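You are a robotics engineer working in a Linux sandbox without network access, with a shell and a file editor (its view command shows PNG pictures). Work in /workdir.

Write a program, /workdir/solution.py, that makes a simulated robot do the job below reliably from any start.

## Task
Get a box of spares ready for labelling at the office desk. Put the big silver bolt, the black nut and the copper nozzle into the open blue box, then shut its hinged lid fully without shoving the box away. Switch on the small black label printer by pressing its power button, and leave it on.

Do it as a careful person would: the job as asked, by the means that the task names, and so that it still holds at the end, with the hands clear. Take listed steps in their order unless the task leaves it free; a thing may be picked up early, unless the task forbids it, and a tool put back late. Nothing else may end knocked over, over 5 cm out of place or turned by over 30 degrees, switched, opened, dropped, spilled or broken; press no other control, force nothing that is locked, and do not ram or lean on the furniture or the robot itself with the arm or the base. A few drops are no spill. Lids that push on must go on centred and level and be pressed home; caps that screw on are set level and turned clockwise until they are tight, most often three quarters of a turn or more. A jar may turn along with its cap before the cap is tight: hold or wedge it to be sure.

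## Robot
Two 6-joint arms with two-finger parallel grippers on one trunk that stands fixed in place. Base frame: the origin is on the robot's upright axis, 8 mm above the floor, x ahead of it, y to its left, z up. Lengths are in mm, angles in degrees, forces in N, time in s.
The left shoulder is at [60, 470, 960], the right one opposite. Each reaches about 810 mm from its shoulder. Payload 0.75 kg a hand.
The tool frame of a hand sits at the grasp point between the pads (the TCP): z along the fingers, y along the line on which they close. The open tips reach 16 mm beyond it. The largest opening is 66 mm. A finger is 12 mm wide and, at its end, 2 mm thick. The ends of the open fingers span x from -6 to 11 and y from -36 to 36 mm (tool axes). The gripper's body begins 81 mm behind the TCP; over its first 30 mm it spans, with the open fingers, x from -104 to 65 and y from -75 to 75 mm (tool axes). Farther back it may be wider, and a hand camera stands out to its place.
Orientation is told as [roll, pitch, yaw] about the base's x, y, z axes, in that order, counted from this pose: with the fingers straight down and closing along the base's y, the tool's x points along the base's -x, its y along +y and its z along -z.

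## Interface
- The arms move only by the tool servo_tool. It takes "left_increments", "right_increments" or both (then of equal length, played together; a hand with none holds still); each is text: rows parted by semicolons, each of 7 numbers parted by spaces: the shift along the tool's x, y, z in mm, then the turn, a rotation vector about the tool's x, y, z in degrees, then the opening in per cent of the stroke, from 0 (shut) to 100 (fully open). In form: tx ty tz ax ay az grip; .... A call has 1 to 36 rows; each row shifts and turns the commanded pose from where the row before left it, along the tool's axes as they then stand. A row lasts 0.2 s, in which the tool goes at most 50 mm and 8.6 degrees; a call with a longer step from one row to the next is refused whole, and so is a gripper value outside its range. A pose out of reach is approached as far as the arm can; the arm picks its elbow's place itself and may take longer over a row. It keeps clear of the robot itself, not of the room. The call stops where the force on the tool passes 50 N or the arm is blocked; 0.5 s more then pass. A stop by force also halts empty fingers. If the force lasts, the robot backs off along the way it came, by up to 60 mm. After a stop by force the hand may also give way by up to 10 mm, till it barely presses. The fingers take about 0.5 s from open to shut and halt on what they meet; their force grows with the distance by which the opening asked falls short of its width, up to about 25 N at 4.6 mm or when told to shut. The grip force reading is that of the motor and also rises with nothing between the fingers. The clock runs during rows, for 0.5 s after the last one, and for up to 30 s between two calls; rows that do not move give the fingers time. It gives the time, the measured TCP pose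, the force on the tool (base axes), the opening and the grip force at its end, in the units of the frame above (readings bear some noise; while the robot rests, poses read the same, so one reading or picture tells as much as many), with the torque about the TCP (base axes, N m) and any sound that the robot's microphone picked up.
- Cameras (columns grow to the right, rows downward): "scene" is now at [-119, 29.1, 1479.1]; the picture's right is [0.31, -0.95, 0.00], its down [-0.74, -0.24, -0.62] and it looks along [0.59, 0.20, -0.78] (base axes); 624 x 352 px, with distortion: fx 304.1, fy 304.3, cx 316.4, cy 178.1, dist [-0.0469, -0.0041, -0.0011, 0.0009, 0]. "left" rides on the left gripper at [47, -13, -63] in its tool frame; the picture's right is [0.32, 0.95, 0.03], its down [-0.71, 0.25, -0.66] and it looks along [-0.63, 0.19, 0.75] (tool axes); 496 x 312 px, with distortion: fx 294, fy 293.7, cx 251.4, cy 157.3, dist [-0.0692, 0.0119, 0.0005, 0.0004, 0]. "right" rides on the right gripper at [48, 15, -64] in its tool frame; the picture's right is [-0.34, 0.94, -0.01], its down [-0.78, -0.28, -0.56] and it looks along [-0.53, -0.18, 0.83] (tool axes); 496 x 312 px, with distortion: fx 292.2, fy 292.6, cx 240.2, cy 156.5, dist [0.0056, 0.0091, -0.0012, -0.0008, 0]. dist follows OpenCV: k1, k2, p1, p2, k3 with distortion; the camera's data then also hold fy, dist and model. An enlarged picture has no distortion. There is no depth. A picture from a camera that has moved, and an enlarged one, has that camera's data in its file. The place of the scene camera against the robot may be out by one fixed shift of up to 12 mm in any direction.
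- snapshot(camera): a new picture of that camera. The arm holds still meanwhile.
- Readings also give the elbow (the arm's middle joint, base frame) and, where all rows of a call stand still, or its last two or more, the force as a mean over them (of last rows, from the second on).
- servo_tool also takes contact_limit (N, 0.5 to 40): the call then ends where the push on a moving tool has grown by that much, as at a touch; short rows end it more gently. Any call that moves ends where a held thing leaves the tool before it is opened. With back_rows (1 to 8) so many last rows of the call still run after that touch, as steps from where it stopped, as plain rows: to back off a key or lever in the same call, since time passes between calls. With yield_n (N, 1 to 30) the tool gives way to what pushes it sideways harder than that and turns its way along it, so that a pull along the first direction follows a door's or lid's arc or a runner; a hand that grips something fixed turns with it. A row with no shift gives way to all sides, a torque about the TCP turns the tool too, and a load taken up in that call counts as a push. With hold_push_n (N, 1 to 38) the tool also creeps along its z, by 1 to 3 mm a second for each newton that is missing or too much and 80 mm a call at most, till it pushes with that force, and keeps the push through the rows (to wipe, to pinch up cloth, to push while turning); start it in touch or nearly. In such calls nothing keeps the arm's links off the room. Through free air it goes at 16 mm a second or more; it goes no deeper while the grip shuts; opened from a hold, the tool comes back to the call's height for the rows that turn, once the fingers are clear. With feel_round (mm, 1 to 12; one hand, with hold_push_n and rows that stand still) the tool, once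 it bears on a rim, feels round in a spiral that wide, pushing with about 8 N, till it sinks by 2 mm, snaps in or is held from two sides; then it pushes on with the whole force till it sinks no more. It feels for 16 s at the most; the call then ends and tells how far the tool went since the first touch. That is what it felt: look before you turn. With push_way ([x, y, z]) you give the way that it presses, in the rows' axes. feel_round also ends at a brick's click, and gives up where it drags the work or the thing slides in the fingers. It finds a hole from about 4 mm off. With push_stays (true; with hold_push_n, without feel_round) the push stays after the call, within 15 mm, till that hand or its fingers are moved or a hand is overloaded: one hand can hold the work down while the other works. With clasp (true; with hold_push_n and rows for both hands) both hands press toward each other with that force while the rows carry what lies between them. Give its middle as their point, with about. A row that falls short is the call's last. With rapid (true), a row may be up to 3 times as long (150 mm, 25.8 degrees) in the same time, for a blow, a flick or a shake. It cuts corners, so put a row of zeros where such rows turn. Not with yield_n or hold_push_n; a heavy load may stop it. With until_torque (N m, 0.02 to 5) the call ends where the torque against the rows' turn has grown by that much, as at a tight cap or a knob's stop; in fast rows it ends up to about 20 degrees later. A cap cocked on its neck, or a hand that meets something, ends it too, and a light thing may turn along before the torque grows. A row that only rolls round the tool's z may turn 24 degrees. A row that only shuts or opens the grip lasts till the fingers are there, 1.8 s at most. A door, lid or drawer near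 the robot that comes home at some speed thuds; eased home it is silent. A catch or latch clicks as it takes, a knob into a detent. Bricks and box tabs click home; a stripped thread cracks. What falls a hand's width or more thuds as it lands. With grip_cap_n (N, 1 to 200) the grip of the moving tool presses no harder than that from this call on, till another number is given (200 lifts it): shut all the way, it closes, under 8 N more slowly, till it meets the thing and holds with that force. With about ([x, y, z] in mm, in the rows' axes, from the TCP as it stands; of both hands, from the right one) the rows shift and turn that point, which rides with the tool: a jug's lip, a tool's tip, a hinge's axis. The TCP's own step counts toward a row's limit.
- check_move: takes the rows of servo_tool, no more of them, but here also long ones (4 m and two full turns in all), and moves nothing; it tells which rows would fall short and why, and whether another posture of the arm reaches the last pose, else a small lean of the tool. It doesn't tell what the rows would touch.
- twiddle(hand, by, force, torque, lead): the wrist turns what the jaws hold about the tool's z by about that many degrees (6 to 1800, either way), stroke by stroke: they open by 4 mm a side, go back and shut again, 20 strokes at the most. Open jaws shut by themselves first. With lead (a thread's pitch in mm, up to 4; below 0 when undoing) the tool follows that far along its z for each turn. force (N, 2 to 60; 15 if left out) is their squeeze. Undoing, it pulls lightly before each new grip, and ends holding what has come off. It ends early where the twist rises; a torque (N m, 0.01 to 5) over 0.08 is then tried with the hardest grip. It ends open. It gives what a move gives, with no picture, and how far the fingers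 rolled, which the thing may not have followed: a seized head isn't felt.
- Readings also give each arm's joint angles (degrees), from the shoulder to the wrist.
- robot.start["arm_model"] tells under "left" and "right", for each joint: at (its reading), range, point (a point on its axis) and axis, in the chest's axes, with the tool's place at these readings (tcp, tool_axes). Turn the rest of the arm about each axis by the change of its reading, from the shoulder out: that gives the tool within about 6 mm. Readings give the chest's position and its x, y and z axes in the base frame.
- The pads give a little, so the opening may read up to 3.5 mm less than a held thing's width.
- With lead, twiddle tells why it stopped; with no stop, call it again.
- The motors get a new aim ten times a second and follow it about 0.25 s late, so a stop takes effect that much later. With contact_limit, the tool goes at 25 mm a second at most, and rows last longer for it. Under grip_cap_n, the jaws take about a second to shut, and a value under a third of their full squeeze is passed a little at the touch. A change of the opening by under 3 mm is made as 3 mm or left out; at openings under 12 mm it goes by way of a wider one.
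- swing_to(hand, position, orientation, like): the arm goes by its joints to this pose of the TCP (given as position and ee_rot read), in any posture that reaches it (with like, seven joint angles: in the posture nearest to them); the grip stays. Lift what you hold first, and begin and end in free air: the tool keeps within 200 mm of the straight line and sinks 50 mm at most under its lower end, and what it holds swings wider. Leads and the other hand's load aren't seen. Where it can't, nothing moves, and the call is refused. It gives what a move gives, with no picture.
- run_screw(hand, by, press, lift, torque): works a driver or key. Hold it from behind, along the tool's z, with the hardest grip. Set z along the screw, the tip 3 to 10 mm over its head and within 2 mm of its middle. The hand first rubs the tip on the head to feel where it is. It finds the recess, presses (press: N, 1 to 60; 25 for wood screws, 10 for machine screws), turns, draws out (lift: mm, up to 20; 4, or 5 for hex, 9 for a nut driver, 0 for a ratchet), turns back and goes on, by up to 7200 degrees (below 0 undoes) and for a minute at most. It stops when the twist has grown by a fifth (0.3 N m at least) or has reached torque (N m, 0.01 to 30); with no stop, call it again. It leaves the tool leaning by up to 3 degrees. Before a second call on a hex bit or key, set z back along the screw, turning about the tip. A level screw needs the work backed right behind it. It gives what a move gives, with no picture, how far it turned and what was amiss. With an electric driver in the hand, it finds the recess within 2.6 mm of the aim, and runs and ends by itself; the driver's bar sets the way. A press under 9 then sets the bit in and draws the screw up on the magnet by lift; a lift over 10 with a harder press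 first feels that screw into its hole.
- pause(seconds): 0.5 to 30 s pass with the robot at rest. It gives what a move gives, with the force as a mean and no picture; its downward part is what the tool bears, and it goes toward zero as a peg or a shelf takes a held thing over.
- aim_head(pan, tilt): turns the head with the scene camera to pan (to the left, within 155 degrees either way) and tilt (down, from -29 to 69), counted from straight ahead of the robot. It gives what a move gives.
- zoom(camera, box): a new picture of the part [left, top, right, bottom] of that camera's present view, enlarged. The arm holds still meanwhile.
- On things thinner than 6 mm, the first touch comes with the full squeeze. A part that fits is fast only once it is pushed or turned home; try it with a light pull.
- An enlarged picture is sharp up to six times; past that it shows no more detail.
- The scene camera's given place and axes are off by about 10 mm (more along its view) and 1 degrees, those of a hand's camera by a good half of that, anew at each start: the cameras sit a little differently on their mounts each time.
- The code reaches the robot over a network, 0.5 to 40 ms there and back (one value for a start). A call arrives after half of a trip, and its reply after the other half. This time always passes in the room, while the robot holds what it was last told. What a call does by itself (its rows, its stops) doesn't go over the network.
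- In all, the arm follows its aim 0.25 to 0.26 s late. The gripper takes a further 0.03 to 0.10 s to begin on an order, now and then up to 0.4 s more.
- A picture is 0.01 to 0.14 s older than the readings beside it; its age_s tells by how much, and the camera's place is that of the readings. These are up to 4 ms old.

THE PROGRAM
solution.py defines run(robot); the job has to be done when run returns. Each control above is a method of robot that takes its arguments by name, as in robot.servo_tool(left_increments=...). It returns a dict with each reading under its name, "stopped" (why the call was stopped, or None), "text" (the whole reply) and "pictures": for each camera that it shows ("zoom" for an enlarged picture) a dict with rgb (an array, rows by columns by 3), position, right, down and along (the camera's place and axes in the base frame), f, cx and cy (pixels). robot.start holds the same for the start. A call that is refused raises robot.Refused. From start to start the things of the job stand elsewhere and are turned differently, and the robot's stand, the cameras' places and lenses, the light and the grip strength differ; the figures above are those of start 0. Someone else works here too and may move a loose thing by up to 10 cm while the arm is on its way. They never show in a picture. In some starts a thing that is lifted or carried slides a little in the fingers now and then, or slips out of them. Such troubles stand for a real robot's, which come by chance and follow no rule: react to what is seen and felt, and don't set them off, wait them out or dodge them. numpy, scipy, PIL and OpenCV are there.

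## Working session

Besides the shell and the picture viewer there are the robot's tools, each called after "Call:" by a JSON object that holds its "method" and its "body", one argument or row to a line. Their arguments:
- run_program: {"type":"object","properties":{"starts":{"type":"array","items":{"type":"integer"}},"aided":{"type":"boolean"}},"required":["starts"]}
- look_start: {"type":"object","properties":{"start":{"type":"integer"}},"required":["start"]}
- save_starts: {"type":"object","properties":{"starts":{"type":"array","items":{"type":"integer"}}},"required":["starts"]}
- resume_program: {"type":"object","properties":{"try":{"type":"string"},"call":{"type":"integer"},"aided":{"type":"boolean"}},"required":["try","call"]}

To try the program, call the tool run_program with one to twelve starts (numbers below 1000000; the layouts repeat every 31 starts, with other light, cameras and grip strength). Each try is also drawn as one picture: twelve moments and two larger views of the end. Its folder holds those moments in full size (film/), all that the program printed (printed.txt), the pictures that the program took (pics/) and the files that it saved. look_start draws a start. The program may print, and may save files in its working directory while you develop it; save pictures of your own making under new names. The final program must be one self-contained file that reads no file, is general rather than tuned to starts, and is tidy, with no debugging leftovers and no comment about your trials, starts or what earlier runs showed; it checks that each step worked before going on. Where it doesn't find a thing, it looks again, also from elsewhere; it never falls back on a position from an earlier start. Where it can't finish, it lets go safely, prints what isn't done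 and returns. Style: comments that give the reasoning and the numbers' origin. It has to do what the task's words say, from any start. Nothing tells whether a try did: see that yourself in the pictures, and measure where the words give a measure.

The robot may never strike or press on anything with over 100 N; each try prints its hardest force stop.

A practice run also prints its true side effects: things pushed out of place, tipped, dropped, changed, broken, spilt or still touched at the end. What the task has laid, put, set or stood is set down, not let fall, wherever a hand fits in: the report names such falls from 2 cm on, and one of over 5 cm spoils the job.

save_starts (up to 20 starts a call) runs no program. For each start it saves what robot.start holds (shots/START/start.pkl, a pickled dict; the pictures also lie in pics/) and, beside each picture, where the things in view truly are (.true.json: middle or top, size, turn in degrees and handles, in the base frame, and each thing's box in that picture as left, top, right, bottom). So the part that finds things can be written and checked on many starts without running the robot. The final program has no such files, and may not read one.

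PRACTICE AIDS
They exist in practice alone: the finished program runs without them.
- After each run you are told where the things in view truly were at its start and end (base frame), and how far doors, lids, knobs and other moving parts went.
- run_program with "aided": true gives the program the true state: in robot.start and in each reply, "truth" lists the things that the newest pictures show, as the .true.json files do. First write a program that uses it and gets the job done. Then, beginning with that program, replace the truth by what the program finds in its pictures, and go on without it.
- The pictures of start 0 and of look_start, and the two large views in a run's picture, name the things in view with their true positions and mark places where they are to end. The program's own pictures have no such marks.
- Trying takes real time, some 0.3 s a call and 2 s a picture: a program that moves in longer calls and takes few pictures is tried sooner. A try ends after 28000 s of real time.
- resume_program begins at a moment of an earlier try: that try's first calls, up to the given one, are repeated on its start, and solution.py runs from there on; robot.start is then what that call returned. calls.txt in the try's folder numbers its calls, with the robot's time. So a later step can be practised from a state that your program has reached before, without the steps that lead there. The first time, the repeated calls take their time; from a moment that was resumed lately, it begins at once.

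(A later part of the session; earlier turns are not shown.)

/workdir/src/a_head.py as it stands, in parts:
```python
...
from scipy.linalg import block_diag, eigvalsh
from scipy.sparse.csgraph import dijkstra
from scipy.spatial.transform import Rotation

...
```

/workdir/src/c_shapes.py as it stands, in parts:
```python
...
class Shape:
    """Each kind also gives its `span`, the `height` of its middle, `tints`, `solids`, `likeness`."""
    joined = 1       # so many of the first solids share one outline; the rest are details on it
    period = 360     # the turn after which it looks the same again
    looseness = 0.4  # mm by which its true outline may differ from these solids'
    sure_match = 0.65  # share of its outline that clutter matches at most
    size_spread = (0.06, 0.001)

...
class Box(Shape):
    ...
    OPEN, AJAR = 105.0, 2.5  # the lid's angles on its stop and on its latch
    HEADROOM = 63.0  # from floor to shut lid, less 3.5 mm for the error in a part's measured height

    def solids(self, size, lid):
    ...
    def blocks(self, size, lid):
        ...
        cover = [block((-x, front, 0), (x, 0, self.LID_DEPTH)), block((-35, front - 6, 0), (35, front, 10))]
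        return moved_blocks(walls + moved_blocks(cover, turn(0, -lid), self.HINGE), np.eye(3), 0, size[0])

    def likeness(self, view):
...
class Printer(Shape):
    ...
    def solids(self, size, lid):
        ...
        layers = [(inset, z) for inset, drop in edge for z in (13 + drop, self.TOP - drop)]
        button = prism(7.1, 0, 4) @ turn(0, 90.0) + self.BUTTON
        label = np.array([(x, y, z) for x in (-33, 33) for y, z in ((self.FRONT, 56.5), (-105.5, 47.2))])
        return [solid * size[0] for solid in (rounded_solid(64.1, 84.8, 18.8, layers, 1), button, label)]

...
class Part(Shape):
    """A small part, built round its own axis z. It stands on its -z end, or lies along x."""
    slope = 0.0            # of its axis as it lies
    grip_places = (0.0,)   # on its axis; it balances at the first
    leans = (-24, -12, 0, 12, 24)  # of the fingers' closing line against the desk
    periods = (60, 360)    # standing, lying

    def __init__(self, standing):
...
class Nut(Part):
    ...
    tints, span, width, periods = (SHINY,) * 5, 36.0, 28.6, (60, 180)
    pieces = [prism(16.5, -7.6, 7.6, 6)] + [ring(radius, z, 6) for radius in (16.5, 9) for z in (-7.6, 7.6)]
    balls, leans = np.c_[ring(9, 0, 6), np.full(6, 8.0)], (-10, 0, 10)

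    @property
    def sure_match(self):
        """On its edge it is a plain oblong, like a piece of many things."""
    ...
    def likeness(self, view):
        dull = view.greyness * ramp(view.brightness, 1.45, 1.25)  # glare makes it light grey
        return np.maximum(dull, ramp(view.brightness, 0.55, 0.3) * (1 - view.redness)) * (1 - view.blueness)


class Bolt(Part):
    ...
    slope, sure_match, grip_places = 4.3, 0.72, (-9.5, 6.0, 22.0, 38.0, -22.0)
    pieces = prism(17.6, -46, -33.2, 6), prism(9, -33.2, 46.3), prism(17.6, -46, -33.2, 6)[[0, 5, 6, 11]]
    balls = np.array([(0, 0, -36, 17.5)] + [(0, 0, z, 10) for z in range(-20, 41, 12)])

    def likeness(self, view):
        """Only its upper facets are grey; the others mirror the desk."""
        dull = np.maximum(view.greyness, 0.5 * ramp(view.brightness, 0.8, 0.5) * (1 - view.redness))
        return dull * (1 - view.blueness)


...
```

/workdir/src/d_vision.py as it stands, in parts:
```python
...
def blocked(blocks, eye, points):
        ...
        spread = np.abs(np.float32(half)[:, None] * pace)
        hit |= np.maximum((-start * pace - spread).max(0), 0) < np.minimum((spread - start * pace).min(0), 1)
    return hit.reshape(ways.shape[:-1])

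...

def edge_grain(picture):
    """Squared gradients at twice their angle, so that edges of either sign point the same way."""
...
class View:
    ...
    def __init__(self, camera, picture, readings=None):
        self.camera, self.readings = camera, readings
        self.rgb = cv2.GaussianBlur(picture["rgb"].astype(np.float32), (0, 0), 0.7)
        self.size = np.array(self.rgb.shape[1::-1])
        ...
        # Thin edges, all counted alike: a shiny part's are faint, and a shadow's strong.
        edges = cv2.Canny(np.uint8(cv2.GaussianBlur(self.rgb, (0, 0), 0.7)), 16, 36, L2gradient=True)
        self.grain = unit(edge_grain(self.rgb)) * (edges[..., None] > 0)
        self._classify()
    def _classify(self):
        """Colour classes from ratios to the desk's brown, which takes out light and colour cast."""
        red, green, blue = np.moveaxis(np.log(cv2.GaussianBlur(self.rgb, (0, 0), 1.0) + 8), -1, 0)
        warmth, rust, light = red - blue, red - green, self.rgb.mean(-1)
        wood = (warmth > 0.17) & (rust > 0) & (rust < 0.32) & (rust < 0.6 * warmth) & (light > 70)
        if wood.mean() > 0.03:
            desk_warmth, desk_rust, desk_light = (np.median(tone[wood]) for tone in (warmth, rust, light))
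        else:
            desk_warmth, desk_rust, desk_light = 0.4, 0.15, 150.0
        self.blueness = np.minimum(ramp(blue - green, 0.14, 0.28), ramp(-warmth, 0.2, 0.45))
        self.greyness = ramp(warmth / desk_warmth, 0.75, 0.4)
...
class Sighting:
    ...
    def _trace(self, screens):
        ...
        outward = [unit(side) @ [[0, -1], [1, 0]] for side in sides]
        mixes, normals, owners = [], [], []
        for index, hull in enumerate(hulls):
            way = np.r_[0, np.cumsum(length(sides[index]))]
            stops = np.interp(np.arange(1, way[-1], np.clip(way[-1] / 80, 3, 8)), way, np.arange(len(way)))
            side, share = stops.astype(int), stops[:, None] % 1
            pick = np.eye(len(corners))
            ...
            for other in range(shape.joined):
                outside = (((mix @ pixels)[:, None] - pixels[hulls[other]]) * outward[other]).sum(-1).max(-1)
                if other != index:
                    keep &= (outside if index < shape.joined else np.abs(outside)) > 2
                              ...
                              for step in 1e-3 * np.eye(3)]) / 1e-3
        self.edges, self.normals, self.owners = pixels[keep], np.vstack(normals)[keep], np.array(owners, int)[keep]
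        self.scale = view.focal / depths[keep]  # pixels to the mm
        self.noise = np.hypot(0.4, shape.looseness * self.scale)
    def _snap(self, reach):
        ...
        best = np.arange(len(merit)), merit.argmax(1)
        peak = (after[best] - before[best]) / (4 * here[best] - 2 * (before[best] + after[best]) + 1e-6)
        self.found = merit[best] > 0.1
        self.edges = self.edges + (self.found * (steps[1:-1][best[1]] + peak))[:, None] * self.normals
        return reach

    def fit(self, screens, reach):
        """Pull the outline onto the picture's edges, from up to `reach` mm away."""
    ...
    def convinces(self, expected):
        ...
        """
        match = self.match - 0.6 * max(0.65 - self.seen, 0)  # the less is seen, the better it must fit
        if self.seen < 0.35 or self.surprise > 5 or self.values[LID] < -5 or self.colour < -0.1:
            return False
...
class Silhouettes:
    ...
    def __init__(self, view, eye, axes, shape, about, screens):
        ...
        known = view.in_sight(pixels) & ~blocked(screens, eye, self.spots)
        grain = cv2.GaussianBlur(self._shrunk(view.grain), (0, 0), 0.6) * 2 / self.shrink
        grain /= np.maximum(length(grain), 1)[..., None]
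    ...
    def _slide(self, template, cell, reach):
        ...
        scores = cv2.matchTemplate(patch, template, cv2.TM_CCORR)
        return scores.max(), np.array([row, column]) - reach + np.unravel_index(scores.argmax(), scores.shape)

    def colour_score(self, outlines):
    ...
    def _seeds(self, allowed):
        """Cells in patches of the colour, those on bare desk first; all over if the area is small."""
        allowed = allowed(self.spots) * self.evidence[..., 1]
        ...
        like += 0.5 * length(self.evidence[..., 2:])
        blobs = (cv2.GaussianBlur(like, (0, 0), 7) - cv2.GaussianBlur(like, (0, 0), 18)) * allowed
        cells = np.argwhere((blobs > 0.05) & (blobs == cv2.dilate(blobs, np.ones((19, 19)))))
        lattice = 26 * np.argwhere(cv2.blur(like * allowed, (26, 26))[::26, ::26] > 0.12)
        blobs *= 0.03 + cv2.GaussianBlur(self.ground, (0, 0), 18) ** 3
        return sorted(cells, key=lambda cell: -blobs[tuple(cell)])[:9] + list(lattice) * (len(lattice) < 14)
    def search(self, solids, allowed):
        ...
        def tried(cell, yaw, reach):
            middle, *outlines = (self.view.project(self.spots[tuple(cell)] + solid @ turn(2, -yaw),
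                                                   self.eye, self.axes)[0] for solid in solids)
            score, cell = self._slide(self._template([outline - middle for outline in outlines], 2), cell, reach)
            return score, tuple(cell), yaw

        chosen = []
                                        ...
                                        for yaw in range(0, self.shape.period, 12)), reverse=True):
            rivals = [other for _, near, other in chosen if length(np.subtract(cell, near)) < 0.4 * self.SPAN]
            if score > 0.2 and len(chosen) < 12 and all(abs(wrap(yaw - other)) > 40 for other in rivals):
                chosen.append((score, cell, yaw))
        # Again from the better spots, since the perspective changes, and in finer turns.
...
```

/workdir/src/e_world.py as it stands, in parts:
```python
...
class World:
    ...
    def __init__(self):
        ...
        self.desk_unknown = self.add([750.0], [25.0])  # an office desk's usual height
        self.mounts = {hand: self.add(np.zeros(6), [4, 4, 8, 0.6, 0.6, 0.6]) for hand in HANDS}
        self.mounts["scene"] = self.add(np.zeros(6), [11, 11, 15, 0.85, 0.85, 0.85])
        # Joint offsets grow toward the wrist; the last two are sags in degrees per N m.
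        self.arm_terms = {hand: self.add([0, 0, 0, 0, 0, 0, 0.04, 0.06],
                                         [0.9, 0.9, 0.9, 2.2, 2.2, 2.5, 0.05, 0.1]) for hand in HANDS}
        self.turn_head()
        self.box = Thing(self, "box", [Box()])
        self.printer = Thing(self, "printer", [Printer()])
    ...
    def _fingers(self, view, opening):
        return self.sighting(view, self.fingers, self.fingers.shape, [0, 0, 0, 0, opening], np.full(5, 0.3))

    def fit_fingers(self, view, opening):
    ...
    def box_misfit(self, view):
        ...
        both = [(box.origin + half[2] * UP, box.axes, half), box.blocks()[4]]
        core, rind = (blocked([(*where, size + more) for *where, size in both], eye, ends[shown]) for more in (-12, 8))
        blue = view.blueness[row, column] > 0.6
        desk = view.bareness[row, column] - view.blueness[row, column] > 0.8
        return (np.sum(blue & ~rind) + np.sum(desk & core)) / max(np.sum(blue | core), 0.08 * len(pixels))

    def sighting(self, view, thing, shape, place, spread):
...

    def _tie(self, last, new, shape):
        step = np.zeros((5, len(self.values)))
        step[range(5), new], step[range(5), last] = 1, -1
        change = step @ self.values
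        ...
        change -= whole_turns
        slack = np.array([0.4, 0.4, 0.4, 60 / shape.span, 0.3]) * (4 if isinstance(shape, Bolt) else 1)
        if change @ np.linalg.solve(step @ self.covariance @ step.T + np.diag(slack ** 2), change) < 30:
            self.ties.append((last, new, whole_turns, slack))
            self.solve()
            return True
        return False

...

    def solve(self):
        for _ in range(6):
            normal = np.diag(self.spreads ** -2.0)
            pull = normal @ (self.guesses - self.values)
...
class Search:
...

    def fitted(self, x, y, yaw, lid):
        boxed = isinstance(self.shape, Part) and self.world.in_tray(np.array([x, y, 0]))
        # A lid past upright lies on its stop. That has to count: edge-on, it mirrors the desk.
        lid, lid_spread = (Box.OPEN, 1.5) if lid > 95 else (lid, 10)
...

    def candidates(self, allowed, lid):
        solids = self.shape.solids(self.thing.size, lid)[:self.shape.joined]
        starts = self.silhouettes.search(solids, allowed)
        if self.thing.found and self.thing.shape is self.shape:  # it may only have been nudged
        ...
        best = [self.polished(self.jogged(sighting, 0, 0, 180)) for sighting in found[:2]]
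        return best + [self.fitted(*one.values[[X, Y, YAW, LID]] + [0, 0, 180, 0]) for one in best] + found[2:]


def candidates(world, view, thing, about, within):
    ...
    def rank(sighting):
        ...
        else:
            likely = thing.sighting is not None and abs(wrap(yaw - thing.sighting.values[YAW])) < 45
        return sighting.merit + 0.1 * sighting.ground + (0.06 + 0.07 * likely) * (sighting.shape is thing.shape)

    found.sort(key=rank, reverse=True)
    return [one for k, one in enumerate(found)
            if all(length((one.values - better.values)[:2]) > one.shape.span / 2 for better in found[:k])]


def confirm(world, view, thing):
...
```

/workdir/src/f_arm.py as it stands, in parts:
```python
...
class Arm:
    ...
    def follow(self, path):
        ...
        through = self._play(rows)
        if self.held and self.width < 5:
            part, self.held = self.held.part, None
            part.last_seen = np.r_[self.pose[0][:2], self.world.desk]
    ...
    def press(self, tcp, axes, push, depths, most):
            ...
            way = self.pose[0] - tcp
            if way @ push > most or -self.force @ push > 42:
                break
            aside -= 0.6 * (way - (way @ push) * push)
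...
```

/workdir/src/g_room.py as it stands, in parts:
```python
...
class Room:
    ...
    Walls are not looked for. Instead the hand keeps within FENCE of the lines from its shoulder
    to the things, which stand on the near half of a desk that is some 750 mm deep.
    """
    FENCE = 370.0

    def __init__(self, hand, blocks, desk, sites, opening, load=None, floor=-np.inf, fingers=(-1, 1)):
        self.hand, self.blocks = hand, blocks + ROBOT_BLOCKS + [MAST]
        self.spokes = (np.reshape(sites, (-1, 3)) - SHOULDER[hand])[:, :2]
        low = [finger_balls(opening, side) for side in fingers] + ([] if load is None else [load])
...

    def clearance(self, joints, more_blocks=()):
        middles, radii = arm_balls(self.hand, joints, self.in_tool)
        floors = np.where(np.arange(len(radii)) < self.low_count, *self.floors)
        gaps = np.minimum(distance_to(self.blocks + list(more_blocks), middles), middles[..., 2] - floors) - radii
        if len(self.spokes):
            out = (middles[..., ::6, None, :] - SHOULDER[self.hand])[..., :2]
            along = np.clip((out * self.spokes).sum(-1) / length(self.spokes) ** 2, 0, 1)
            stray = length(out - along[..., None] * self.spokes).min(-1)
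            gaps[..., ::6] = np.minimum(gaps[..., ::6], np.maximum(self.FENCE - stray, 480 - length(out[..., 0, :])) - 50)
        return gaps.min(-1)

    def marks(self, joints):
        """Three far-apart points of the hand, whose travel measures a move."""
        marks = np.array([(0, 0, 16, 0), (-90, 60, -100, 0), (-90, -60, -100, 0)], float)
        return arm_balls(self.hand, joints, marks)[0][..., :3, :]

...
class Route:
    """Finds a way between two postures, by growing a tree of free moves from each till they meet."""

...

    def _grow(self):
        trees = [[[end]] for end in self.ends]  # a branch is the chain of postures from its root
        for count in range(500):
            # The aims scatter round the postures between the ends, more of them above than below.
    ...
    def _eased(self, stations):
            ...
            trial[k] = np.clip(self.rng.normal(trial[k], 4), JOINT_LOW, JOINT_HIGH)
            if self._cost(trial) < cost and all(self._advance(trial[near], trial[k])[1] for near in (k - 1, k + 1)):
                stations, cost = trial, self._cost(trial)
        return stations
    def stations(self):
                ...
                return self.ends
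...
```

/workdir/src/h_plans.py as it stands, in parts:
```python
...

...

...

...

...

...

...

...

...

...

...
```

```bash
cd /workdir/dev && cat > tidy1.py <<'E'
from ed import sub
sub('a_', 'from scipy.sparse.csgraph import dijkstra\n', '')
sub('c_',
 '''    """Each kind also gives its `span`, the `height` of its middle, `tints`, `solids`, `likeness`."""
    joined = 1       # so many of the first solids share one outline; the rest are details on it
    period = 360     # the turn after which it looks the same again
    looseness = 0.4  # mm by which its true outline may differ from these solids'
    sure_match = 0.65  # share of its outline that clutter matches at most
''', '''    """What all shapes share.

    Each kind also gives its `span`, the `height` of its middle, its `solids` and their `tints`,
    and a `likeness`: how far each pixel of a picture has its colour, from 0 to 1.
    """
    joined = 1         # so many of the first solids share one outline; the rest are details on it
    period = 360       # the turn after which it looks the same again
    looseness = 0.4    # mm by which its true outline may differ from these solids'
    sure_match = 0.65  # share of its outline that clutter matches at most
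''',
 '''    slope = 0.0            # of its axis as it lies
    grip_places = (0.0,)   # on its axis; it balances at the first
    leans = (-24, -12, 0, 12, 24)  # of the fingers' closing line against the desk
    periods = (60, 360)    # standing, lying
''', '''    slope = 0.0                    # of its axis as it lies
    grip_places = (0.0,)           # on its axis; it balances at the first
    leans = (-24, -12, 0, 12, 24)  # of the fingers' closing line against the desk
    periods = (60, 360)            # standing, lying
''',
 '''    HEADROOM = 63.0  # from floor to shut lid, less 3.5 mm for the error in a part's measured height
''', '''    HEADROOM = 63.0  # from floor to shut lid, less 3.5 mm for the error in a part's height
''',
 '''        return moved_blocks(walls + moved_blocks(cover, turn(0, -lid), self.HINGE), np.eye(3), 0, size[0])
''', '''        cover = moved_blocks(cover, turn(0, -lid), self.HINGE)
        return moved_blocks(walls + cover, np.eye(3), 0, size[0])
''',
 '''        button = prism(7.1, 0, 4)''', '''        body = rounded_solid(64.1, -self.FRONT, 18.8, layers, 1)
        button = prism(7.1, 0, 4)''',
 '(rounded_solid(64.1, 84.8, 18.8, layers, 1), button, label)', '(body, button, label)',
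 '''        return np.maximum(dull, ramp(view.brightness, 0.55, 0.3) * (1 - view.redness)) * (1 - view.blueness)
''', '''        dark = ramp(view.brightness, 0.55, 0.3) * (1 - view.redness)
        return np.maximum(dull, dark) * (1 - view.blueness)
''',
 '''        dull = np.maximum(view.greyness, 0.5 * ramp(view.brightness, 0.8, 0.5) * (1 - view.redness))
        return dull * (1 - view.blueness)
''', '''        dusky = 0.5 * ramp(view.brightness, 0.8, 0.5) * (1 - view.redness)
        return np.maximum(view.greyness, dusky) * (1 - view.blueness)
''',
 '''    pieces = [prism(16.5, -7.6, 7.6, 6)] + [ring(radius, z, 6) for radius in (16.5, 9) for z in (-7.6, 7.6)]
''', '''    pieces = (prism(16.5, -7.6, 7.6, 6),
              *(ring(radius, z, 6) for radius in (16.5, 9) for z in (-7.6, 7.6)))
''',
 '''    pieces = prism(17.6, -46, -33.2, 6), prism(9, -33.2, 46.3), prism(17.6, -46, -33.2, 6)[[0, 5, 6, 11]]
''', '''    HEAD = prism(17.6, -46, -33.2, 6)
    pieces = HEAD, prism(9, -33.2, 46.3), HEAD[[0, 5, 6, 11]]
''')
sub('d_',
 '''        hit |= np.maximum((-start * pace - spread).max(0), 0) < np.minimum((spread - start * pace).min(0), 1)
''', '''        enters, leaves = (-start * pace - spread).max(0), (spread - start * pace).min(0)
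        hit |= np.maximum(enters, 0) < np.minimum(leaves, 1)
''',
 '''        edges = cv2.Canny(np.uint8(cv2.GaussianBlur(self.rgb, (0, 0), 0.7)), 16, 36, L2gradient=True)
''', '''        edges = cv2.Canny(np.uint8(blurred(self.rgb, 0.7)), 16, 36, L2gradient=True)
''',
 'cv2.GaussianBlur(picture["rgb"].astype(np.float32), (0, 0), 0.7)', 'blurred(picture["rgb"].astype(np.float32), 0.7)',
 'cv2.GaussianBlur(self.rgb, (0, 0), 1.0)', 'blurred(self.rgb, 1.0)',
 'cv2.GaussianBlur(self._shrunk(view.grain), (0, 0), 0.6)', 'blurred(self._shrunk(view.grain), 0.6)',
 'cv2.GaussianBlur(like, (0, 0), 7)', 'blurred(like, 7)', 'cv2.GaussianBlur(like, (0, 0), 18)', 'blurred(like, 18)',
 'cv2.GaussianBlur(self.ground, (0, 0), 18)', 'blurred(self.ground, 18)',
 'def edge_grain(picture):', '''def blurred(picture, sigma):
    return cv2.GaussianBlur(picture, (0, 0), sigma)


def edge_grain(picture):''',
 '''        """Colour classes from ratios to the desk's brown, which takes out light and colour cast."""
''', '''        """Colour classes from ratios to the desk's brown, which takes out light and colour cast.

        The limits are logarithms of channel ratios, read off pictures of wood, box and copper.
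        """
''',
 '''        if wood.mean() > 0.03:
            desk_warmth, desk_rust, desk_light = (np.median(tone[wood]) for tone in (warmth, rust, light))
        else:
            desk_warmth, desk_rust, desk_light = 0.4, 0.15, 150.0
''', '''        tones = 0.4, 0.15, 150.0  # the wood's usual ones, for a picture that hardly shows it
        if wood.mean() > 0.03:
            tones = [np.median(tone[wood]) for tone in (warmth, rust, light)]
        desk_warmth, desk_rust, desk_light = tones
''',
 '''                outside = (((mix @ pixels)[:, None] - pixels[hulls[other]]) * outward[other]).sum(-1).max(-1)
''', '''                offsets = (mix @ pixels)[:, None] - pixels[hulls[other]]
                outside = (offsets * outward[other]).sum(-1).max(-1)
''',
 '''            stops = np.interp(np.arange(1, way[-1], np.clip(way[-1] / 80, 3, 8)), way, np.arange(len(way)))
''', '''            spacing = np.clip(way[-1] / 80, 3, 8)
            stops = np.interp(np.arange(1, way[-1], spacing), way, np.arange(len(way)))
''',
 '''        mixes, normals, owners = [], [], []
''', '''        # Each point is a mix of two corners, so that it moves along as the sizes and lid change.
        mixes, normals, owners = [], [], []
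''',
 '''        self.edges, self.normals, self.owners = pixels[keep], np.vstack(normals)[keep], np.array(owners, int)[keep]
''', '''        self.edges, self.normals = pixels[keep], np.vstack(normals)[keep]
        self.owners = np.array(owners, int)[keep]
''',
 '''        peak = (after[best] - before[best]) / (4 * here[best] - 2 * (before[best] + after[best]) + 1e-6)
        self.found = merit[best] > 0.1
        self.edges = self.edges + (self.found * (steps[1:-1][best[1]] + peak))[:, None] * self.normals
''', '''        before, here, after = before[best], here[best], after[best]
        peak = steps[1:-1][best[1]] + (after - before) / (4 * here - 2 * (before + after) + 1e-6)
        self.found = merit[best] > 0.1
        self.edges = self.edges + (self.found * peak)[:, None] * self.normals
''',
 ('    def fit(self, screens, reach):', '    @property\n    def merit'), '''    def _pull(self, tolerance):
        """One robust least-squares step toward the edges. Gives the trust put in each point."""
        misses, slopes = self.linearised(self.values)
        step, homeward = np.zeros(len(self.values)), self.precision @ (self.guess - self.values)
        for width in (2.5, 1.6, 1.2, 1.2):
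            left = (misses + slopes @ step) / (width * tolerance)
            trust = self.found * np.maximum(1 - left ** 2, 0) ** 2
            # Neighbouring points err alike, so a whole outline counts as 30 points at most.
            self.weights = trust / (tolerance / 2.5) ** 2 * min(30 / len(trust), 1)
            step = np.linalg.solve(self.precision + slopes.T * self.weights @ slopes,
                                   homeward - slopes.T @ (self.weights * misses))
        self.values = self.values + step
        return trust

    def fit(self, screens, reach):
        """Pull the outline onto the picture's edges, from up to `reach` mm away."""
        for share in (1, 0.7, 0.45, 0.25, 0.1, 0):
            self._trace(screens)
            if len(self.points) < 12:
                self.seen = self.match = 0.0
                return self
            trust = self._pull(self._snap(share * reach))
            normals, details = self.normals, self.owners >= self.shape.joined
            self.match = trust.mean()
            self.worst = eigvalsh(normals.T * trust @ normals, normals.T @ normals + np.eye(2))[0]
            if details.sum() > 8:
                self.detail = trust[details].mean()
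        beside = (self.edges + (2 + 7 * self.scale[:, None]) * normals)[~details]
        self.ground = self.view.sampled(self.view.bareness, beside).sum() / max(len(beside), 1)
        return self

''',
 '''        match = self.match - 0.6 * max(0.65 - self.seen, 0)  # the less is seen, the better it must fit
''', '''        # The less is seen, the better it must fit.
        match = self.match - 0.6 * max(0.65 - self.seen, 0)
''',
 '''        return scores.max(), np.array([row, column]) - reach + np.unravel_index(scores.argmax(), scores.shape)
''', '''        best = np.unravel_index(scores.argmax(), scores.shape)
        return scores.max(), np.array([row, column]) - reach + best
''',
 '''"""Cells in patches of the colour, those on bare desk first; all over if the area is small."""''',
 '''"""Cells in patches of the colour, those on bare desk first; all over a small area."""''',
 '''            middle, *outlines = (self.view.project(self.spots[tuple(cell)] + solid @ turn(2, -yaw),
                                                   self.eye, self.axes)[0] for solid in solids)
            score, cell = self._slide(self._template([outline - middle for outline in outlines], 2), cell, reach)
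''', '''            middle, *outlines = (self.view.project(self.spots[tuple(cell)] + solid @ turn(2, -yaw),
                                                   self.eye, self.axes)[0] for solid in solids)
            template = self._template([outline - middle for outline in outlines], 2)
            score, cell = self._slide(template, cell, reach)
''',
 '''            rivals = [other for _, near, other in chosen if length(np.subtract(cell, near)) < 0.4 * self.SPAN]
            if score > 0.2 and len(chosen) < 12 and all(abs(wrap(yaw - other)) > 40 for other in rivals):
''', '''            distinct = all(abs(wrap(yaw - other)) > 40 for _, near, other in chosen
                           if length(np.subtract(cell, near)) < 0.4 * self.SPAN)
            if score > 0.2 and len(chosen) < 12 and distinct:
''')
sub('e_',
 '''        self.mounts = {hand:''', '''        # Each camera's shift and tilt on its mount, about as large as the robot's description says.
        self.mounts = {hand:''',
 '''        self.arm_terms = {hand: self.add([0, 0, 0, 0, 0, 0, 0.04, 0.06],
                                         [0.9, 0.9, 0.9, 2.2, 2.2, 2.5, 0.05, 0.1]) for hand in HANDS}
''', '''        self.arm_terms = {hand: self.add([0, 0, 0, 0, 0, 0, 0.04, 0.06],
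                                         [0.9, 0.9, 0.9, 2.2, 2.2, 2.5, 0.05, 0.1])
                          for hand in HANDS}
''',
 '''        return self.sighting(view, self.fingers, self.fingers.shape, [0, 0, 0, 0, opening], np.full(5, 0.3))
''', '''        place = [0, 0, 0, 0, opening]
        return self.sighting(view, self.fingers, self.fingers.shape, place, np.full(5, 0.3))
''',
 '''        core, rind = (blocked([(*where, size + more) for *where, size in both], eye, ends[shown]) for more in (-12, 8))
''', '''        # The rounded corners lie up to 12 mm inside these blocks, latch and hinge 8 mm outside.
        core, rind = (blocked([(*where, size + more) for *where, size in both], eye, ends[shown])
                      for more in (-12, 8))
''',
 '''        return (np.sum(blue & ~rind) + np.sum(desk & core)) / max(np.sum(blue | core), 0.08 * len(pixels))
''', '''        amiss = np.sum(blue & ~rind) + np.sum(desk & core)
        return amiss / max(np.sum(blue | core), 0.08 * len(pixels))
''',
 '''    def _tie(self, last, new, shape):
''', '''    def _tie(self, last, new, shape):
        """Tie two places together, unless they differ far beyond chance (chi-square over 30)."""
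''',
 '''        slack = np.array([0.4, 0.4, 0.4, 60 / shape.span, 0.3]) * (4 if isinstance(shape, Bolt) else 1)
        if change @ np.linalg.solve(step @ self.covariance @ step.T + np.diag(slack ** 2), change) < 30:
''', '''        slack = np.array([0.4, 0.4, 0.4, 60 / shape.span, 0.3])
        if isinstance(shape, Bolt):  # its reflections shift its outline from view to view
            slack *= 4
        covariance = step @ self.covariance @ step.T + np.diag(slack ** 2)
        if change @ np.linalg.solve(covariance, change) < 30:
''',
 '''    def solve(self):
''', '''    def solve(self):
        """Gauss-Newton steps on guesses, sightings and ties together."""
''',
 '''    def fitted(self, x, y, yaw, lid):
''', '''    def fitted(self, x, y, yaw, lid):
        """The sighting that results from starting the outline at this place."""
''',
 '''    def candidates(self, allowed, lid):
''', '''    def candidates(self, allowed, lid):
        """Fits from the best silhouettes; the best two are also tried back to front."""
''',
 '''        return best + [self.fitted(*one.values[[X, Y, YAW, LID]] + [0, 0, 180, 0]) for one in best] + found[2:]
''', '''        turned = [self.fitted(*one.values[[X, Y, YAW, LID]] + [0, 0, 180, 0]) for one in best]
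        return best + turned + found[2:]
''',
 '''            likely = thing.sighting is not None and abs(wrap(yaw - thing.sighting.values[YAW])) < 45
        return sighting.merit + 0.1 * sighting.ground + (0.06 + 0.07 * likely) * (sighting.shape is thing.shape)
''', '''            likely = bool(thing.sighting) and abs(wrap(yaw - thing.sighting.values[YAW])) < 45
        favour = (0.06 + 0.07 * likely) * (sighting.shape is thing.shape)
        return sighting.merit + 0.1 * sighting.ground + favour
''',
 '''            if all(length((one.values - better.values)[:2]) > one.shape.span / 2 for better in found[:k])]
''', '''            if all(length((one.values - better.values)[:2]) > one.shape.span / 2
                   for better in found[:k])]
''')
sub('f_',
 '''            if way @ push > most or -self.force @ push > 42:
''', '''            # A catch takes up to 32 N, friction adds to that, and 50 N would stop the call.
            if way @ push > most or -self.force @ push > 42:
''',
 '''        if self.held and self.width < 5:
''', '''        if self.held and self.width < 5:  # the fingers have shut on nothing
''')
sub('g_',
 '''    def __init__(self, hand, blocks, desk, sites, opening, load=None, floor=-np.inf, fingers=(-1, 1)):
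''', '''    def __init__(self, hand, blocks, desk, sites, opening,
                 load=None, floor=-np.inf, fingers=(-1, 1)):
''',
 '''    to the things, which stand on the near half of a desk that is some 750 mm deep.
    """
    FENCE = 370.0
''', '''    to the things, which stand on the near half of a desk that is some 750 mm deep, or else within
    OWN_SPACE of the shoulder, which is what the folded arm needs to turn.
    """
    FENCE, OWN_SPACE = 320.0, 430.0
''',
 ('    def clearance(self', '    def marks('), '''    def clearance(self, joints, more_blocks=()):
        """The least gap that the arm leaves in each of the postures (..., 6)."""
        middles, radii = arm_balls(self.hand, joints, self.in_tool)
        floors = np.where(np.arange(len(radii)) < self.low_count, *self.floors)
        distances = distance_to(self.blocks + list(more_blocks), middles)
        gaps = np.minimum(distances, middles[..., 2] - floors) - radii
        if len(self.spokes):  # the fence is rough, so every sixth ball will do
            out = (middles[..., ::6, None, :] - SHOULDER[self.hand])[..., :2]
            along = np.clip((out * self.spokes).sum(-1) / length(self.spokes) ** 2, 0, 1)
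            stray = length(out - along[..., None] * self.spokes).min(-1)
            inside = np.maximum(self.FENCE - stray, self.OWN_SPACE - length(out[..., 0, :]))
            gaps[..., ::6] = np.minimum(gaps[..., ::6], inside)
        return gaps.min(-1)

''',
 '''"""Finds a way between two postures, by growing a tree of free moves from each till they meet."""''',
 '''"""Finds a way between two postures: a tree of free moves grows from each till they meet."""''',
 '''    def _grow(self):
''', '''    def _grow(self):
        """One chain of postures from end to end, or None if the trees do not meet."""
''',
 '''            if self._cost(trial) < cost and all(self._advance(trial[near], trial[k])[1] for near in (k - 1, k + 1)):
''', '''            if (self._cost(trial) < cost
                    and all(self._advance(trial[near], trial[k])[1] for near in (k - 1, k + 1))):
''',
 '''            ways = [self._taut(self._taut(way)) for way in itertools.islice(iter(self._grow, None), 4)]
''', '''            grown = itertools.islice(iter(self._grow, None), 4)
            ways = [self._taut(self._taut(way)) for way in grown]
''',
 '''"""Index and total of the best candidate. The dear further costs are reckoned only as needed."""''',
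 '''"""Index and total of the best candidate. The dear further costs are reckoned as needed."""''')
sub('h_',
 '''"""From the TCP to the corner of the tips that touches first when they go aslant along `push`."""''',
 '''"""From the TCP to the tips' corner that touches first when they go aslant along `push`."""''',
 '''class Planner:
''', '''class Planner:
    """Chooses poses for looking, gripping, releasing and pressing; None where there is none."""

''',
 '''        return Room(hand, self.world.blocks(but) + list(more), self.world.desk, self.world.sites, opening, **options)
''', '''        blocks = self.world.blocks(but) + list(more)
        return Room(hand, blocks, self.world.desk, self.world.sites, opening, **options)
''',
 '''        hidden = [weights @ blocked(arm_blocks(hand, joints), eye, spots) / weights.sum() for joints in options]
''', '''        hidden = np.array([weights @ blocked(arm_blocks(hand, joints), eye, spots) / weights.sum()
                           for joints in options])
''', '100 * np.array(hidden)', '100 * hidden',
 '''        yaw, pitch, lean, distance = grid(range(0, 360, 15), range(-75, 76, 15), range(-45, 46, 15), distances)
''', '''        yaw, pitch, lean, distance = grid(
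            range(0, 360, 15), range(-75, 76, 15), range(-45, 46, 15), distances)
''',
 '''            seen = (sample.in_sight(pixels, 12) & ~blocked(screens, eyes[batch, None], points)).mean(-1)
            return np.where(seen > 0.3, 70 * (1 - seen), np.inf) + tightness(room.clearance(joints[batch]), 14, 22)
''', '''            hidden = blocked(screens, eyes[batch, None], points)
            seen = (sample.in_sight(pixels, 12) & ~hidden).mean(-1)
            return (np.where(seen > 0.3, 70 * (1 - seen), np.inf)
                    + tightness(room.clearance(joints[batch]), 14, 22))
''',
 '''        stretch = inverse(hand, tcp + np.multiply.outer(np.linspace(0, APPROACH, 4), way), tools, near=end)
''', '''        stops = tcp + np.multiply.outer(np.linspace(0, APPROACH, 4), way)
        stretch = inverse(hand, stops, tools, near=end)
''',
 '''        leans = range(-48, 49, 12) if makeshift else (-10, 0, 10) if upright_tube else shape.leans
''', '''        leans = range(-48, 49, 12) if makeshift else (-10, 0, 10) if upright_tube else shape.leans
''',
 ('        costs = (0.003 * pitch ** 2', '        keep = np.flatnonzero(np.isfinite(costs))'),
 '''        awry = (0.003 * pitch ** 2 + np.abs(lean) * (1.2 if shape.standing else 0.3)
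                + 0.6 * np.abs(skew))
        unbalance = 0.03 * (along - shape.grip_places[0]) ** 2
        costs = awry + short + unbalance - climb + strain(joints) + 0.5 * self.effort(hand, joints)
''',
 '''        joints[keep], stretch_costs = self._straight(hand, room, tcps[keep], tools[keep], ways[keep], 0)
        costs[keep] += stretch_costs
''', '''        joints[keep], extra = self._straight(hand, room, tcps[keep], tools[keep], ways[keep], 0)
        costs[keep] += extra
''',
 ('                yield Plan(hand=hand, part=part', '\n    def way_out'),
 '''                load = np.c_[balls[:, :3] @ held_axes.T + held_middle, balls[:, 3]]
                yield Plan(hand=hand, part=part, tcp=tcps[k], axes=tools[k], way=ways[k],
                           hover=joints[k], opening=opening, cost=costs[k],
                           held_axes=held_axes, held_middle=held_middle, load=load)
''',
 '''        costs = (60 * (1 - bare) + 0.004 * np.maximum(170 - gap, 0) ** 2 + 0.2 * np.maximum(stretch - 480, 0)
                 + 100 * (length(spots - part.origin) < 50))
''', '''        costs = (60 * (1 - bare) + 0.004 * np.maximum(170 - gap, 0) ** 2
                 + 0.2 * np.maximum(stretch - 480, 0) + 100 * (length(spots - part.origin) < 50))
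''',
 '''                if grip.release:
                    best, ceiling = grip, grip.cost + grip.release.cost - 2  # less is not worth the search
''', '''                if grip.release:  # from here on, a gain of under 2 points is not worth the search
                    best, ceiling = grip, grip.cost + grip.release.cost - 2
''',
 '''        settles = uprightness > (0.995 if isinstance(rest, Nozzle) else 0.8) if rest.standing else uprightness < 0.65
        turns, places = np.int64(grid(np.flatnonzero(settles & (drop < 16.5)), range(len(target.spots))))
''', '''        stands = uprightness > (0.995 if isinstance(rest, Nozzle) else 0.8)
        settles = stands if rest.standing else uprightness < 0.65
        gentle = np.flatnonzero(settles & (drop < 16.5))  # 20 mm would be a fall
        turns, places = np.int64(grid(gentle, range(len(target.spots))))
''',
 ('        costs = ((0.05 if isinstance(rest, Nozzle)', '        best, cost = cheapest(costs, further_costs, ceiling)'),
 '''        costs = ((0.05 if isinstance(rest, Nozzle) else 0.1) * drop ** 2 + target.costs[places]
                 + strain(joints) + 0.02 * length(joints - grip.hover))
        balls = rest.sized_balls(part.size)
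        at_rest = balls[:, :3] @ rest.posture.T + rest.middle(part.size)

        def further_costs(some):
            lying = spots[some, None] + at_rest @ turn(2, -yaws[some])
            return (tightness((distance_to(room.blocks, lying) - balls[:, 3]).min(-1), 2, 10)
                    + self._straight(hand, room, tcps[some], tools[some], ways[some], 2)[1])

''',
 ('        return Plan(tcp=tcps[best], axes=tools[best], way=ways[best]', '\n    def lid_sweep'),
 '''        hover = inverse(hand, tcps[best] + APPROACH * ways[best], tools[best], near=joints[best])
        place = np.r_[spots[best] - self.world.desk * UP, yaws[best], 0]
        return Plan(tcp=tcps[best], axes=tools[best], way=ways[best], hover=hover, opening=opening,
                    cost=cost, shape=rest, place=place)
''',
 '''        spot = [aside, Box.CORNER - Box.LID_WIDTH, Box.LID_DEPTH] - (Box.CORNER - Box.BEVEL) * rim[:, 1]
''', '''        hub = np.array([aside, Box.CORNER - Box.LID_WIDTH, Box.LID_DEPTH])
        spot = hub - (Box.CORNER - Box.BEVEL) * rim[:, 1]
''',
 '''        pad = TIP + np.outer(side, [0, FULL_OPENING / 2, 0]) - 15 * UP
''', '''        pad = TIP + np.outer(side, [0, FULL_OPENING / 2, 0]) - 15 * UP  # well behind the tip
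''',
 ('        twisting = 20 *', '    def button_press'),
 '''        askew = tools[0, :, :, 1] @ carry[0, :, 0]
        twisting = 20 * (aside / 100) ** 4 + 12 * (around != 0) + 50 * askew ** 2
        slipping = 60 * (1 - squareness[keep]) + 30 * (1 - overlap[keep])
        costs = (strain(joints).max(0) + slipping + twisting + 0.5 * self.effort(hand, joints[0])
                 + 0.5 * np.abs(np.diff(joints, axis=0)).max((0, 2)))
        best, cost = cheapest(
            costs, lambda some: self._sweep_tightness(hand, joints[:, some], side[some], angles))
        return None if best is None else Plan(hand=hand, path=joints[:, best], cost=cost)

    def _sweep_tightness(self, hand, paths, sides, angles):
        """Cost of the gaps that sweeps leave, with the lid at the angle that it has by then."""
        box, gaps = self.world.box, np.zeros(len(sides))
        # The free finger also keeps out of the way of the falling lid, which would hook on it.
        moments = [(k, angles[k]) for k in (1, 4, 8, -2)] + [(-2, 30), (-2, 15)]
        for side in (-1, 1):
            room, these = self.room(hand, FULL_OPENING, but=[box], fingers=[-side]), sides == side
            gaps[these] = np.min([room.clearance(paths[k, these], box.blocks(angle))
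                                  for k, angle in moments], axis=0)
        room = self.room(hand, FULL_OPENING, but=[box])
        ends = [room.clearance(paths[k], box.blocks(angles[k])) for k in (0, -1)]
        return tightness(gaps, 4, 14) + tightness(np.min(ends, axis=0), 10, 16)

    def lid_press(self, hand):
        """A pose in which the shut fingertips touch the shut lid, to press it down.

        Best is over the latch, as near to the front as the lid's top is flat. Beforehand the tips
        wait 22 mm off the lid, which may stand ajar.
        """
        box = self.world.box
        on_lid = np.array([(x, 19 - Box.LID_WIDTH, Box.LID_DEPTH) for x in (0, -30, 30, -60, 60)])
        shut, ajar = (box.origin + (on_lid @ turn(0, angle) + Box.HINGE) * box.size[0] @ box.axes.T
                      for angle in (0.0, box.place[LID]))
        back = ajar[0] - shut[0] + 22 * box.axes @ (UP @ turn(0, box.place[LID]))
        yaw, pitch, lean, spot = grid(
            range(0, 360, 15), range(-90, 91, 10), range(-60, 61, 15), range(len(shut)))
        tools = tool_axes(yaw, pitch, lean)
        slant = np.degrees(np.arccos(np.clip(-tools[:, 2, 2], -1, 1)))
        tcps = shut[spot.astype(int)] - leading_corner(tools, -UP)
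        joints = inverse(hand, tcps, tools)
        hovers = inverse(hand, tcps + back, tools, near=joints)
        costs = (np.where(slant < 62, 0.006 * slant ** 2, np.inf) + strain(joints)
                 + 0.5 * strain(hovers) + 1.5 * spot + 0.5 * self.effort(hand, joints))
        whole, body = self.room(hand, 0.0), self.room(hand, 0.0, fingers=())
        best, cost = cheapest(costs, lambda some: tightness(whole.clearance(hovers[some]), 8, 16)
                              + tightness(body.clearance(joints[some]), 12, 24))
        if best is None:
            return None
        return Plan(hand=hand, tcp=tcps[best], axes=tools[best], hover=hovers[best], cost=cost)

''', ', spin=spin[best])', ')')
sub('i_',
 '''        view = View(camera, self.robot.zoom(camera=camera, box=box)["pictures"]["zoom"], arm and arm.readings)
''', '''        picture = self.robot.zoom(camera=camera, box=box)["pictures"]["zoom"]
        view = View(camera, picture, arm and arm.readings)
''',
 '''    def head_picture(self, middle, radius):
''', '''    def head_picture(self, middle, radius):
        """The head's picture of a point's surroundings; it turns only if it has to."""
''',
 '''            self.robot.aim_head(pan=float(np.clip(bearing(way), -150, 150)),
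                                tilt=float(min(np.degrees(np.arctan2(-way[2], length(way[:2]))), 68)))
''', '''            pan = np.clip(bearing(way), -150, 150)
            tilt = min(np.degrees(np.arctan2(-way[2], length(way[:2]))), 68)
            self.robot.aim_head(pan=float(pan), tilt=float(tilt))
''',
 '''        room = self.planner.room(hand, arm.width, more=self.planner.other_arms(hand),
                                 load=arm.held and arm.held.load, floor=np.clip(lowest - 55, world.desk, world.desk + over))
''', '''        room = self.planner.room(hand, arm.width, more=self.planner.other_arms(hand),
                                 load=arm.held and arm.held.load,
                                 floor=np.clip(lowest - 55, world.desk, world.desk + over))
''',
 '''        plan = self.planner.view(hand, self.whole[hand] if arm.held else self.first[hand], points, distances, **options)
''', '''        sample = self.whole[hand] if arm.held else self.first[hand]  # shows what the fingers hide
        plan = self.planner.view(hand, sample, points, distances, **options)
''',
 '''"""Three pictures of a big thing, with the wrist turned differently, tell the arm's errors."""''',
 '''"""Three pictures of a big thing, the wrist turned anew for each, tell the arm's errors."""''',
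 '''        spots = whole.cast(np.transpose(grid(*np.linspace(0.2, 0.8, 14) * whole.size[:, None])), *world.camera(whole), world.desk)
''', '''        pixels = np.transpose(grid(*np.linspace(0.2, 0.8, 14) * whole.size[:, None]))
        spots = whole.cast(pixels, *world.camera(whole), world.desk)
''',
 '''                chances[(seen & ~blocked(view.screens + world.blocks(), eye, fringes)).all(0)] *= 0.05
''', '''                seen &= ~blocked(view.screens + world.blocks(), eye, fringes)
                chances[seen.all(0)] *= 0.05
''')
sub('j_',
 '''        self.misfit_limit = 0.08
''', '''        self.misfit_limit = 0.08  # a box that is in place mostly gives under 0.05
''',
 '''    def attempt(self, step, *arguments, tries):
''', '''    def attempt(self, step, *arguments, tries):
        """Repeat a step until it works. Tells whether it did."""
''',
 '''                if length(thing.origin - before) > 35:
''', '''                if length(thing.origin - before) > 35:  # more than a far view errs
''',
 '''        if not thing.found or length(thing.origin - before) > 6:
''', '''        if not thing.found or length(thing.origin - before) > self.PLAY:
''',
 '''            if length(box.origin - before) < 6:
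''', '''            if length(box.origin - before) < self.PLAY:
''',
 '''raises a Setback if that is amiss."""
''', '''raises a Setback if that is amiss."""
    PLAY = 6.0               # by so much a thing may be off without spoiling the gaps of a plan
    WHOLE_BOX = (300, 380)   # distances from which a hand's camera sees all of the open box
''',
 '''        misfit = max(map(self.world.box_misfit, (self.picture(hand), self.head_picture(before, 200))))
''', '''        views = self.picture(hand), self.head_picture(before, 200)
        misfit = max(map(self.world.box_misfit, views))
''',
 '''  # it was the light, then''', '''  # something else is blue, then''',
 ('        """A grip with which the part goes', '        if grip is None:\n            raise'),
 '''        """A grip that gets the part into the box; failing that, to a better spot on the desk."""
        planner = self.planner
        grip = planner.transfer(hands, part, planner.in_box(part))
        cost = grip.cost + grip.release.cost if grip else np.inf
        # Handling a part twice is worth it where that saves 50 points on a very awkward way.
        if grip is None or (cost > 70 and part not in self.handled):
            if self.overview is None:
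                self.withdraw(HANDS)
                self.overview = self.head_picture(self.world.box.origin, 450)
            spots = planner.on_desk(part, self.overview)
            grip = (planner.transfer(hands, part, spots, cost - 50) or grip
                    or planner.transfer(hands, part, spots, makeshift=True))
''',
 '''    def pick(self, grip):
''', '''    def pick(self, grip):
        """Close on a part and lift it; the width at which the fingers halt tells that it is it."""
'''.replace("tells that it is it", "shows a sound hold"),
 '''    def put(self, grip):
''', '''    def put(self, grip):
        """Carry the held part to its planned place and set it down there."""
''',
 '''        release, grip.release = grip.release or self.planner.best_release(grip, self.planner.in_box(part)), None
''', '''        release = grip.release or self.planner.best_release(grip, self.planner.in_box(part))
        grip.release = None
''',
 '''        view = self.inspect(hand, box, (250, 310), points=np.vstack([floor, part.corners()[::3]]), but=[part] + world.parts)
''', '''        points = np.vstack([floor, part.corners()[::3]])
        view = self.inspect(hand, box, (250, 310), points=points, but=world.parts)
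''',
 '''    def pack(self, part):
''', '''    def pack(self, part):
        """Put a part into the box, unless it is there."""
''',
 '''        self.inspect(grip.hand, part, (160, 200), wish=lambda joints: 0.1 * length(joints - grip.hover))
''', '''        self.inspect(grip.hand, part, (160, 200), wish=nearness(grip.hover))
''',
 '''wish=lambda joints: 0.1 * length(joints - plan.hover)''', 'wish=nearness(plan.hover)',
 '''class Job(Scout):''', '''def nearness(posture):
    """A wish to look from a posture like the working one: the arm's errors then cancel out."""
    return lambda joints: 0.1 * length(joints - posture)


class Job(Scout):''',
 '''    def swing_lid(self):
''', '''    def swing_lid(self):
        """Draw the open lid over until it falls onto its latch, and see how it then stands."""
''',
 '''        arm.follow([posture for a, b in zip(plan.path, plan.path[1:]) for posture in np.linspace(a, b, 3)[1:]])
''', '''        arm.follow([posture for a, b in zip(plan.path, plan.path[1:])
                    for posture in np.linspace(a, b, 3)[1:]])
''',
 '''    def shut_lid(self):
''', '''    def shut_lid(self):
        """Bring the lid down, press it home, and check it by the click and by a picture."""
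''',
 '''        clicked = arm.press(''', '''        # The soft arm has to aim up to 100 mm too deep before it presses with a stiff catch's force.
        clicked = arm.press('''.replace("The soft arm has to aim up to 100 mm too deep before it presses with a stiff catch's force.", "Where it is softest, the arm must aim 100 mm too deep to overcome a stiff catch."),
 '''        lamp, around = (Printer.LAMP + np.vstack([ring(radius, 0) for radius in radii]) @ turn(0, 90.0)
                        for radii in ((2, 4, 6, 8), (20,)))
        front = np.vstack([around, [(x, Printer.FRONT, z) for x in (-64, 0, 64) for z in (45, 130)]])
        view = self.inspect(hand, printer, (230, 290), points=printer.origin + front @ printer.axes.T,
''', '''        lamp, around = (Printer.LAMP + np.vstack([ring(r, 0) for r in radii]) @ turn(0, 90.0)
                        for radii in ((2, 4, 6, 8), (20,)))
        front = [(x, Printer.FRONT, z) for x in (-64, 0, 64) for z in (45, 130)]
        points = printer.origin + np.vstack([around, front]) @ printer.axes.T
        view = self.inspect(hand, printer, (230, 290), points=points,
''',
 '''            pixels = view.project(printer.origin + spots @ printer.axes.T, *self.world.camera(view))[0]
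''', '''            spots = printer.origin + spots @ printer.axes.T
            pixels = view.project(spots, *self.world.camera(view))[0]
''',
 '''        self.green = np.percentile(greenness(lamp), 80) - np.median(greenness(around))
        return self.green > 0.1
''', '''        # A lit lamp is greener than the case around it by 0.2 or more, a dark one not at all.
        return np.percentile(greenness(lamp), 80) - np.median(greenness(around)) > 0.1
''',
 '''    def switch_on(self):
''', '''    def switch_on(self):
        """Press the power button, but only while the lamp is dark, so as not to switch it off."""
''',
 '''        outside = world.parts
        for tries in (5, 3):  # a part may be easier to get at once the others are gone
            outside = [part for part in outside if not self.attempt(self.pack, part, tries=tries)]
''', '''        for tries in (5, 3):  # a part may be easier to get at once the others are gone
            for part in world.parts:
                self.attempt(self.pack, part, tries=tries)
        outside = [part for part in world.parts if not part.in_tray]
''')
import re
f='/workdir/src/j_job.py'; s=open(f).read()
s=s.replace('box, (300, 380)','box, self.WHOLE_BOX').replace('box, (280, 360)','box, self.WHOLE_BOX'); open(f,'w').write(s)
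E
python tidy1.py && cd .. && bash mk.sh final && python dev/lint.py; awk 'length>100 {print substr(FILENAME,5,1)":"FNR":"$0}' src/*.py
```

```text
2381 solution.py
never read: ['_', 'run']
shows 218 {'eye', 'index'}
shows 241 {'eye', 'index'}
solids 265 {'lid'}
solids 310 {'lid'}
solids 376 {'size'}
shows 379 {'eye', 'index'}
long _trace 42
long grips 42
long search 41
no doc: []
b:129:    friction = np.array([0.15, 0.47, 0.42, 0.18, 0.25, 0.15]) + [0, 0.09, 0, 0, 0, 0] * np.abs(moments)
c:15:    return np.stack([radius * np.cos(angles), radius * np.sin(angles), np.full(corners, height)], -1)
c:40:    return [(origin + axes @ middle * scale, axes @ own, half * scale) for middle, own, half in blocks]
c:78:        cover = rounded_solid(*outline, [(0.4, 0.6), (3.5, 23.6), (self.BEVEL, self.LID_DEPTH)], 0.4)
c:91:        cover = [block((-x, front, 0), (x, 0, self.LID_DEPTH)), block((-35, front - 6, 0), (35, front, 10))]
c:111:        label = np.array([(x, y, z) for x in (-33, 33) for y, z in ((self.FRONT, 56.5), (-105.5, 47.2))])
d:6:    starts = np.float32(eye if np.ndim(eye) == 1 else np.broadcast_to(eye, ways.shape)).reshape(-1, 3)
d:76:        purple = ramp(rust - desk_rust, -0.16, -0.04) * ramp(blue - green, 0.05, 0.2) * ramp(self.brightness, 0.7, 0.5)
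d:79:        desk = (1 - self.greyness) * ramp(self.brightness, 0.15, 0.3) * ramp(self.brightness, 1.5, 1.3)
d:100:        tcp, tool, _ = forward(self.camera, self.readings + arm_errors(errors[..., 12:], self.readings))
d:106:        return self.centre + self.focal * local[..., :2] / np.maximum(local[..., 2:], 4), local[..., 2]
d:147:        return points @ turn(2, -values[..., YAW]) + origin[..., None, :], *self.view.pose(values[..., CAMERA])
d:151:                for solid in self.shape.solids(self.values[SIZE], self.values[LID])[:self.shape.joined]]
d:201:        self.flex = np.array([mix @ (np.vstack(shape.solids(size + step[1:], lid + step[0])) - corners)
d:214:        lanes = np.array([cv2.remap(self.view.rgb, np.float32(spots + k * aside), None, cv2.INTER_LINEAR,
d:223:            strength *= 1 - cv2.remap(self.view.blueness, np.float32(beyond), None, cv2.INTER_LINEAR)
d:322:        small = cv2.resize(np.float32(layer), None, fx=self.shrink, fy=self.shrink, interpolation=cv2.INTER_AREA)
d:356:        like = cv2.morphologyEx(self.evidence[..., 0], cv2.MORPH_TOPHAT, np.ones((2 * self.SPAN,) * 2))
d:362:        return sorted(cells, key=lambda cell: -blobs[tuple(cell)])[:9] + list(lattice) * (len(lattice) < 14)
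d:384:            chosen = [max(tried(cell, yaw + k * step, 6) for k in (-1, 0, 1)) for _, cell, yaw in chosen]
d:385:        return [(*self.spots[cell][:2], yaw) for score, cell, yaw in sorted(set(chosen), reverse=True)[:6]
e:128:        return [one for thing in self.things if thing.found and thing not in but for one in thing.blocks()]
e:156:        covariance = block_diag(np.diag(np.square(np.r_[spread, 0.3])), self.covariance[np.ix_(shared, shared)])
g:5:                block((-140, 370, 830), (162, 570, 860)), block((-140, -570, 830), (162, -370, 860)),
g:49:             for a, b, half in ((SHOULDER[hand], crank, 24), (crank, elbow, 38), (elbow, wrist, 36))]
g:61:        x, y, z = np.abs(np.float32(axes.T) @ (flat - np.float32(middle)).T) - np.float32(half)[:, None]
h:28:        return [one for other, arm in self.arms.items() if other != hand for one in arm_blocks(other, arm.joints)]
h:194:        tips = TIP + np.array([(x * TIP_HALF_WIDTH, y * opening / 2, 0) for x in (-1, 1) for y in (-1, 1)])
i:1:# ---------------------------------------------------------------------------- getting about and looking
i:16:        """A whole picture, or the part of it within `radius` of a point, enlarged up to six times."""
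i:38:                view.screens += [(tcp + axes @ ball[:3], axes, np.full(3, ball[3] + 3)) for ball in arm.held.load]
```

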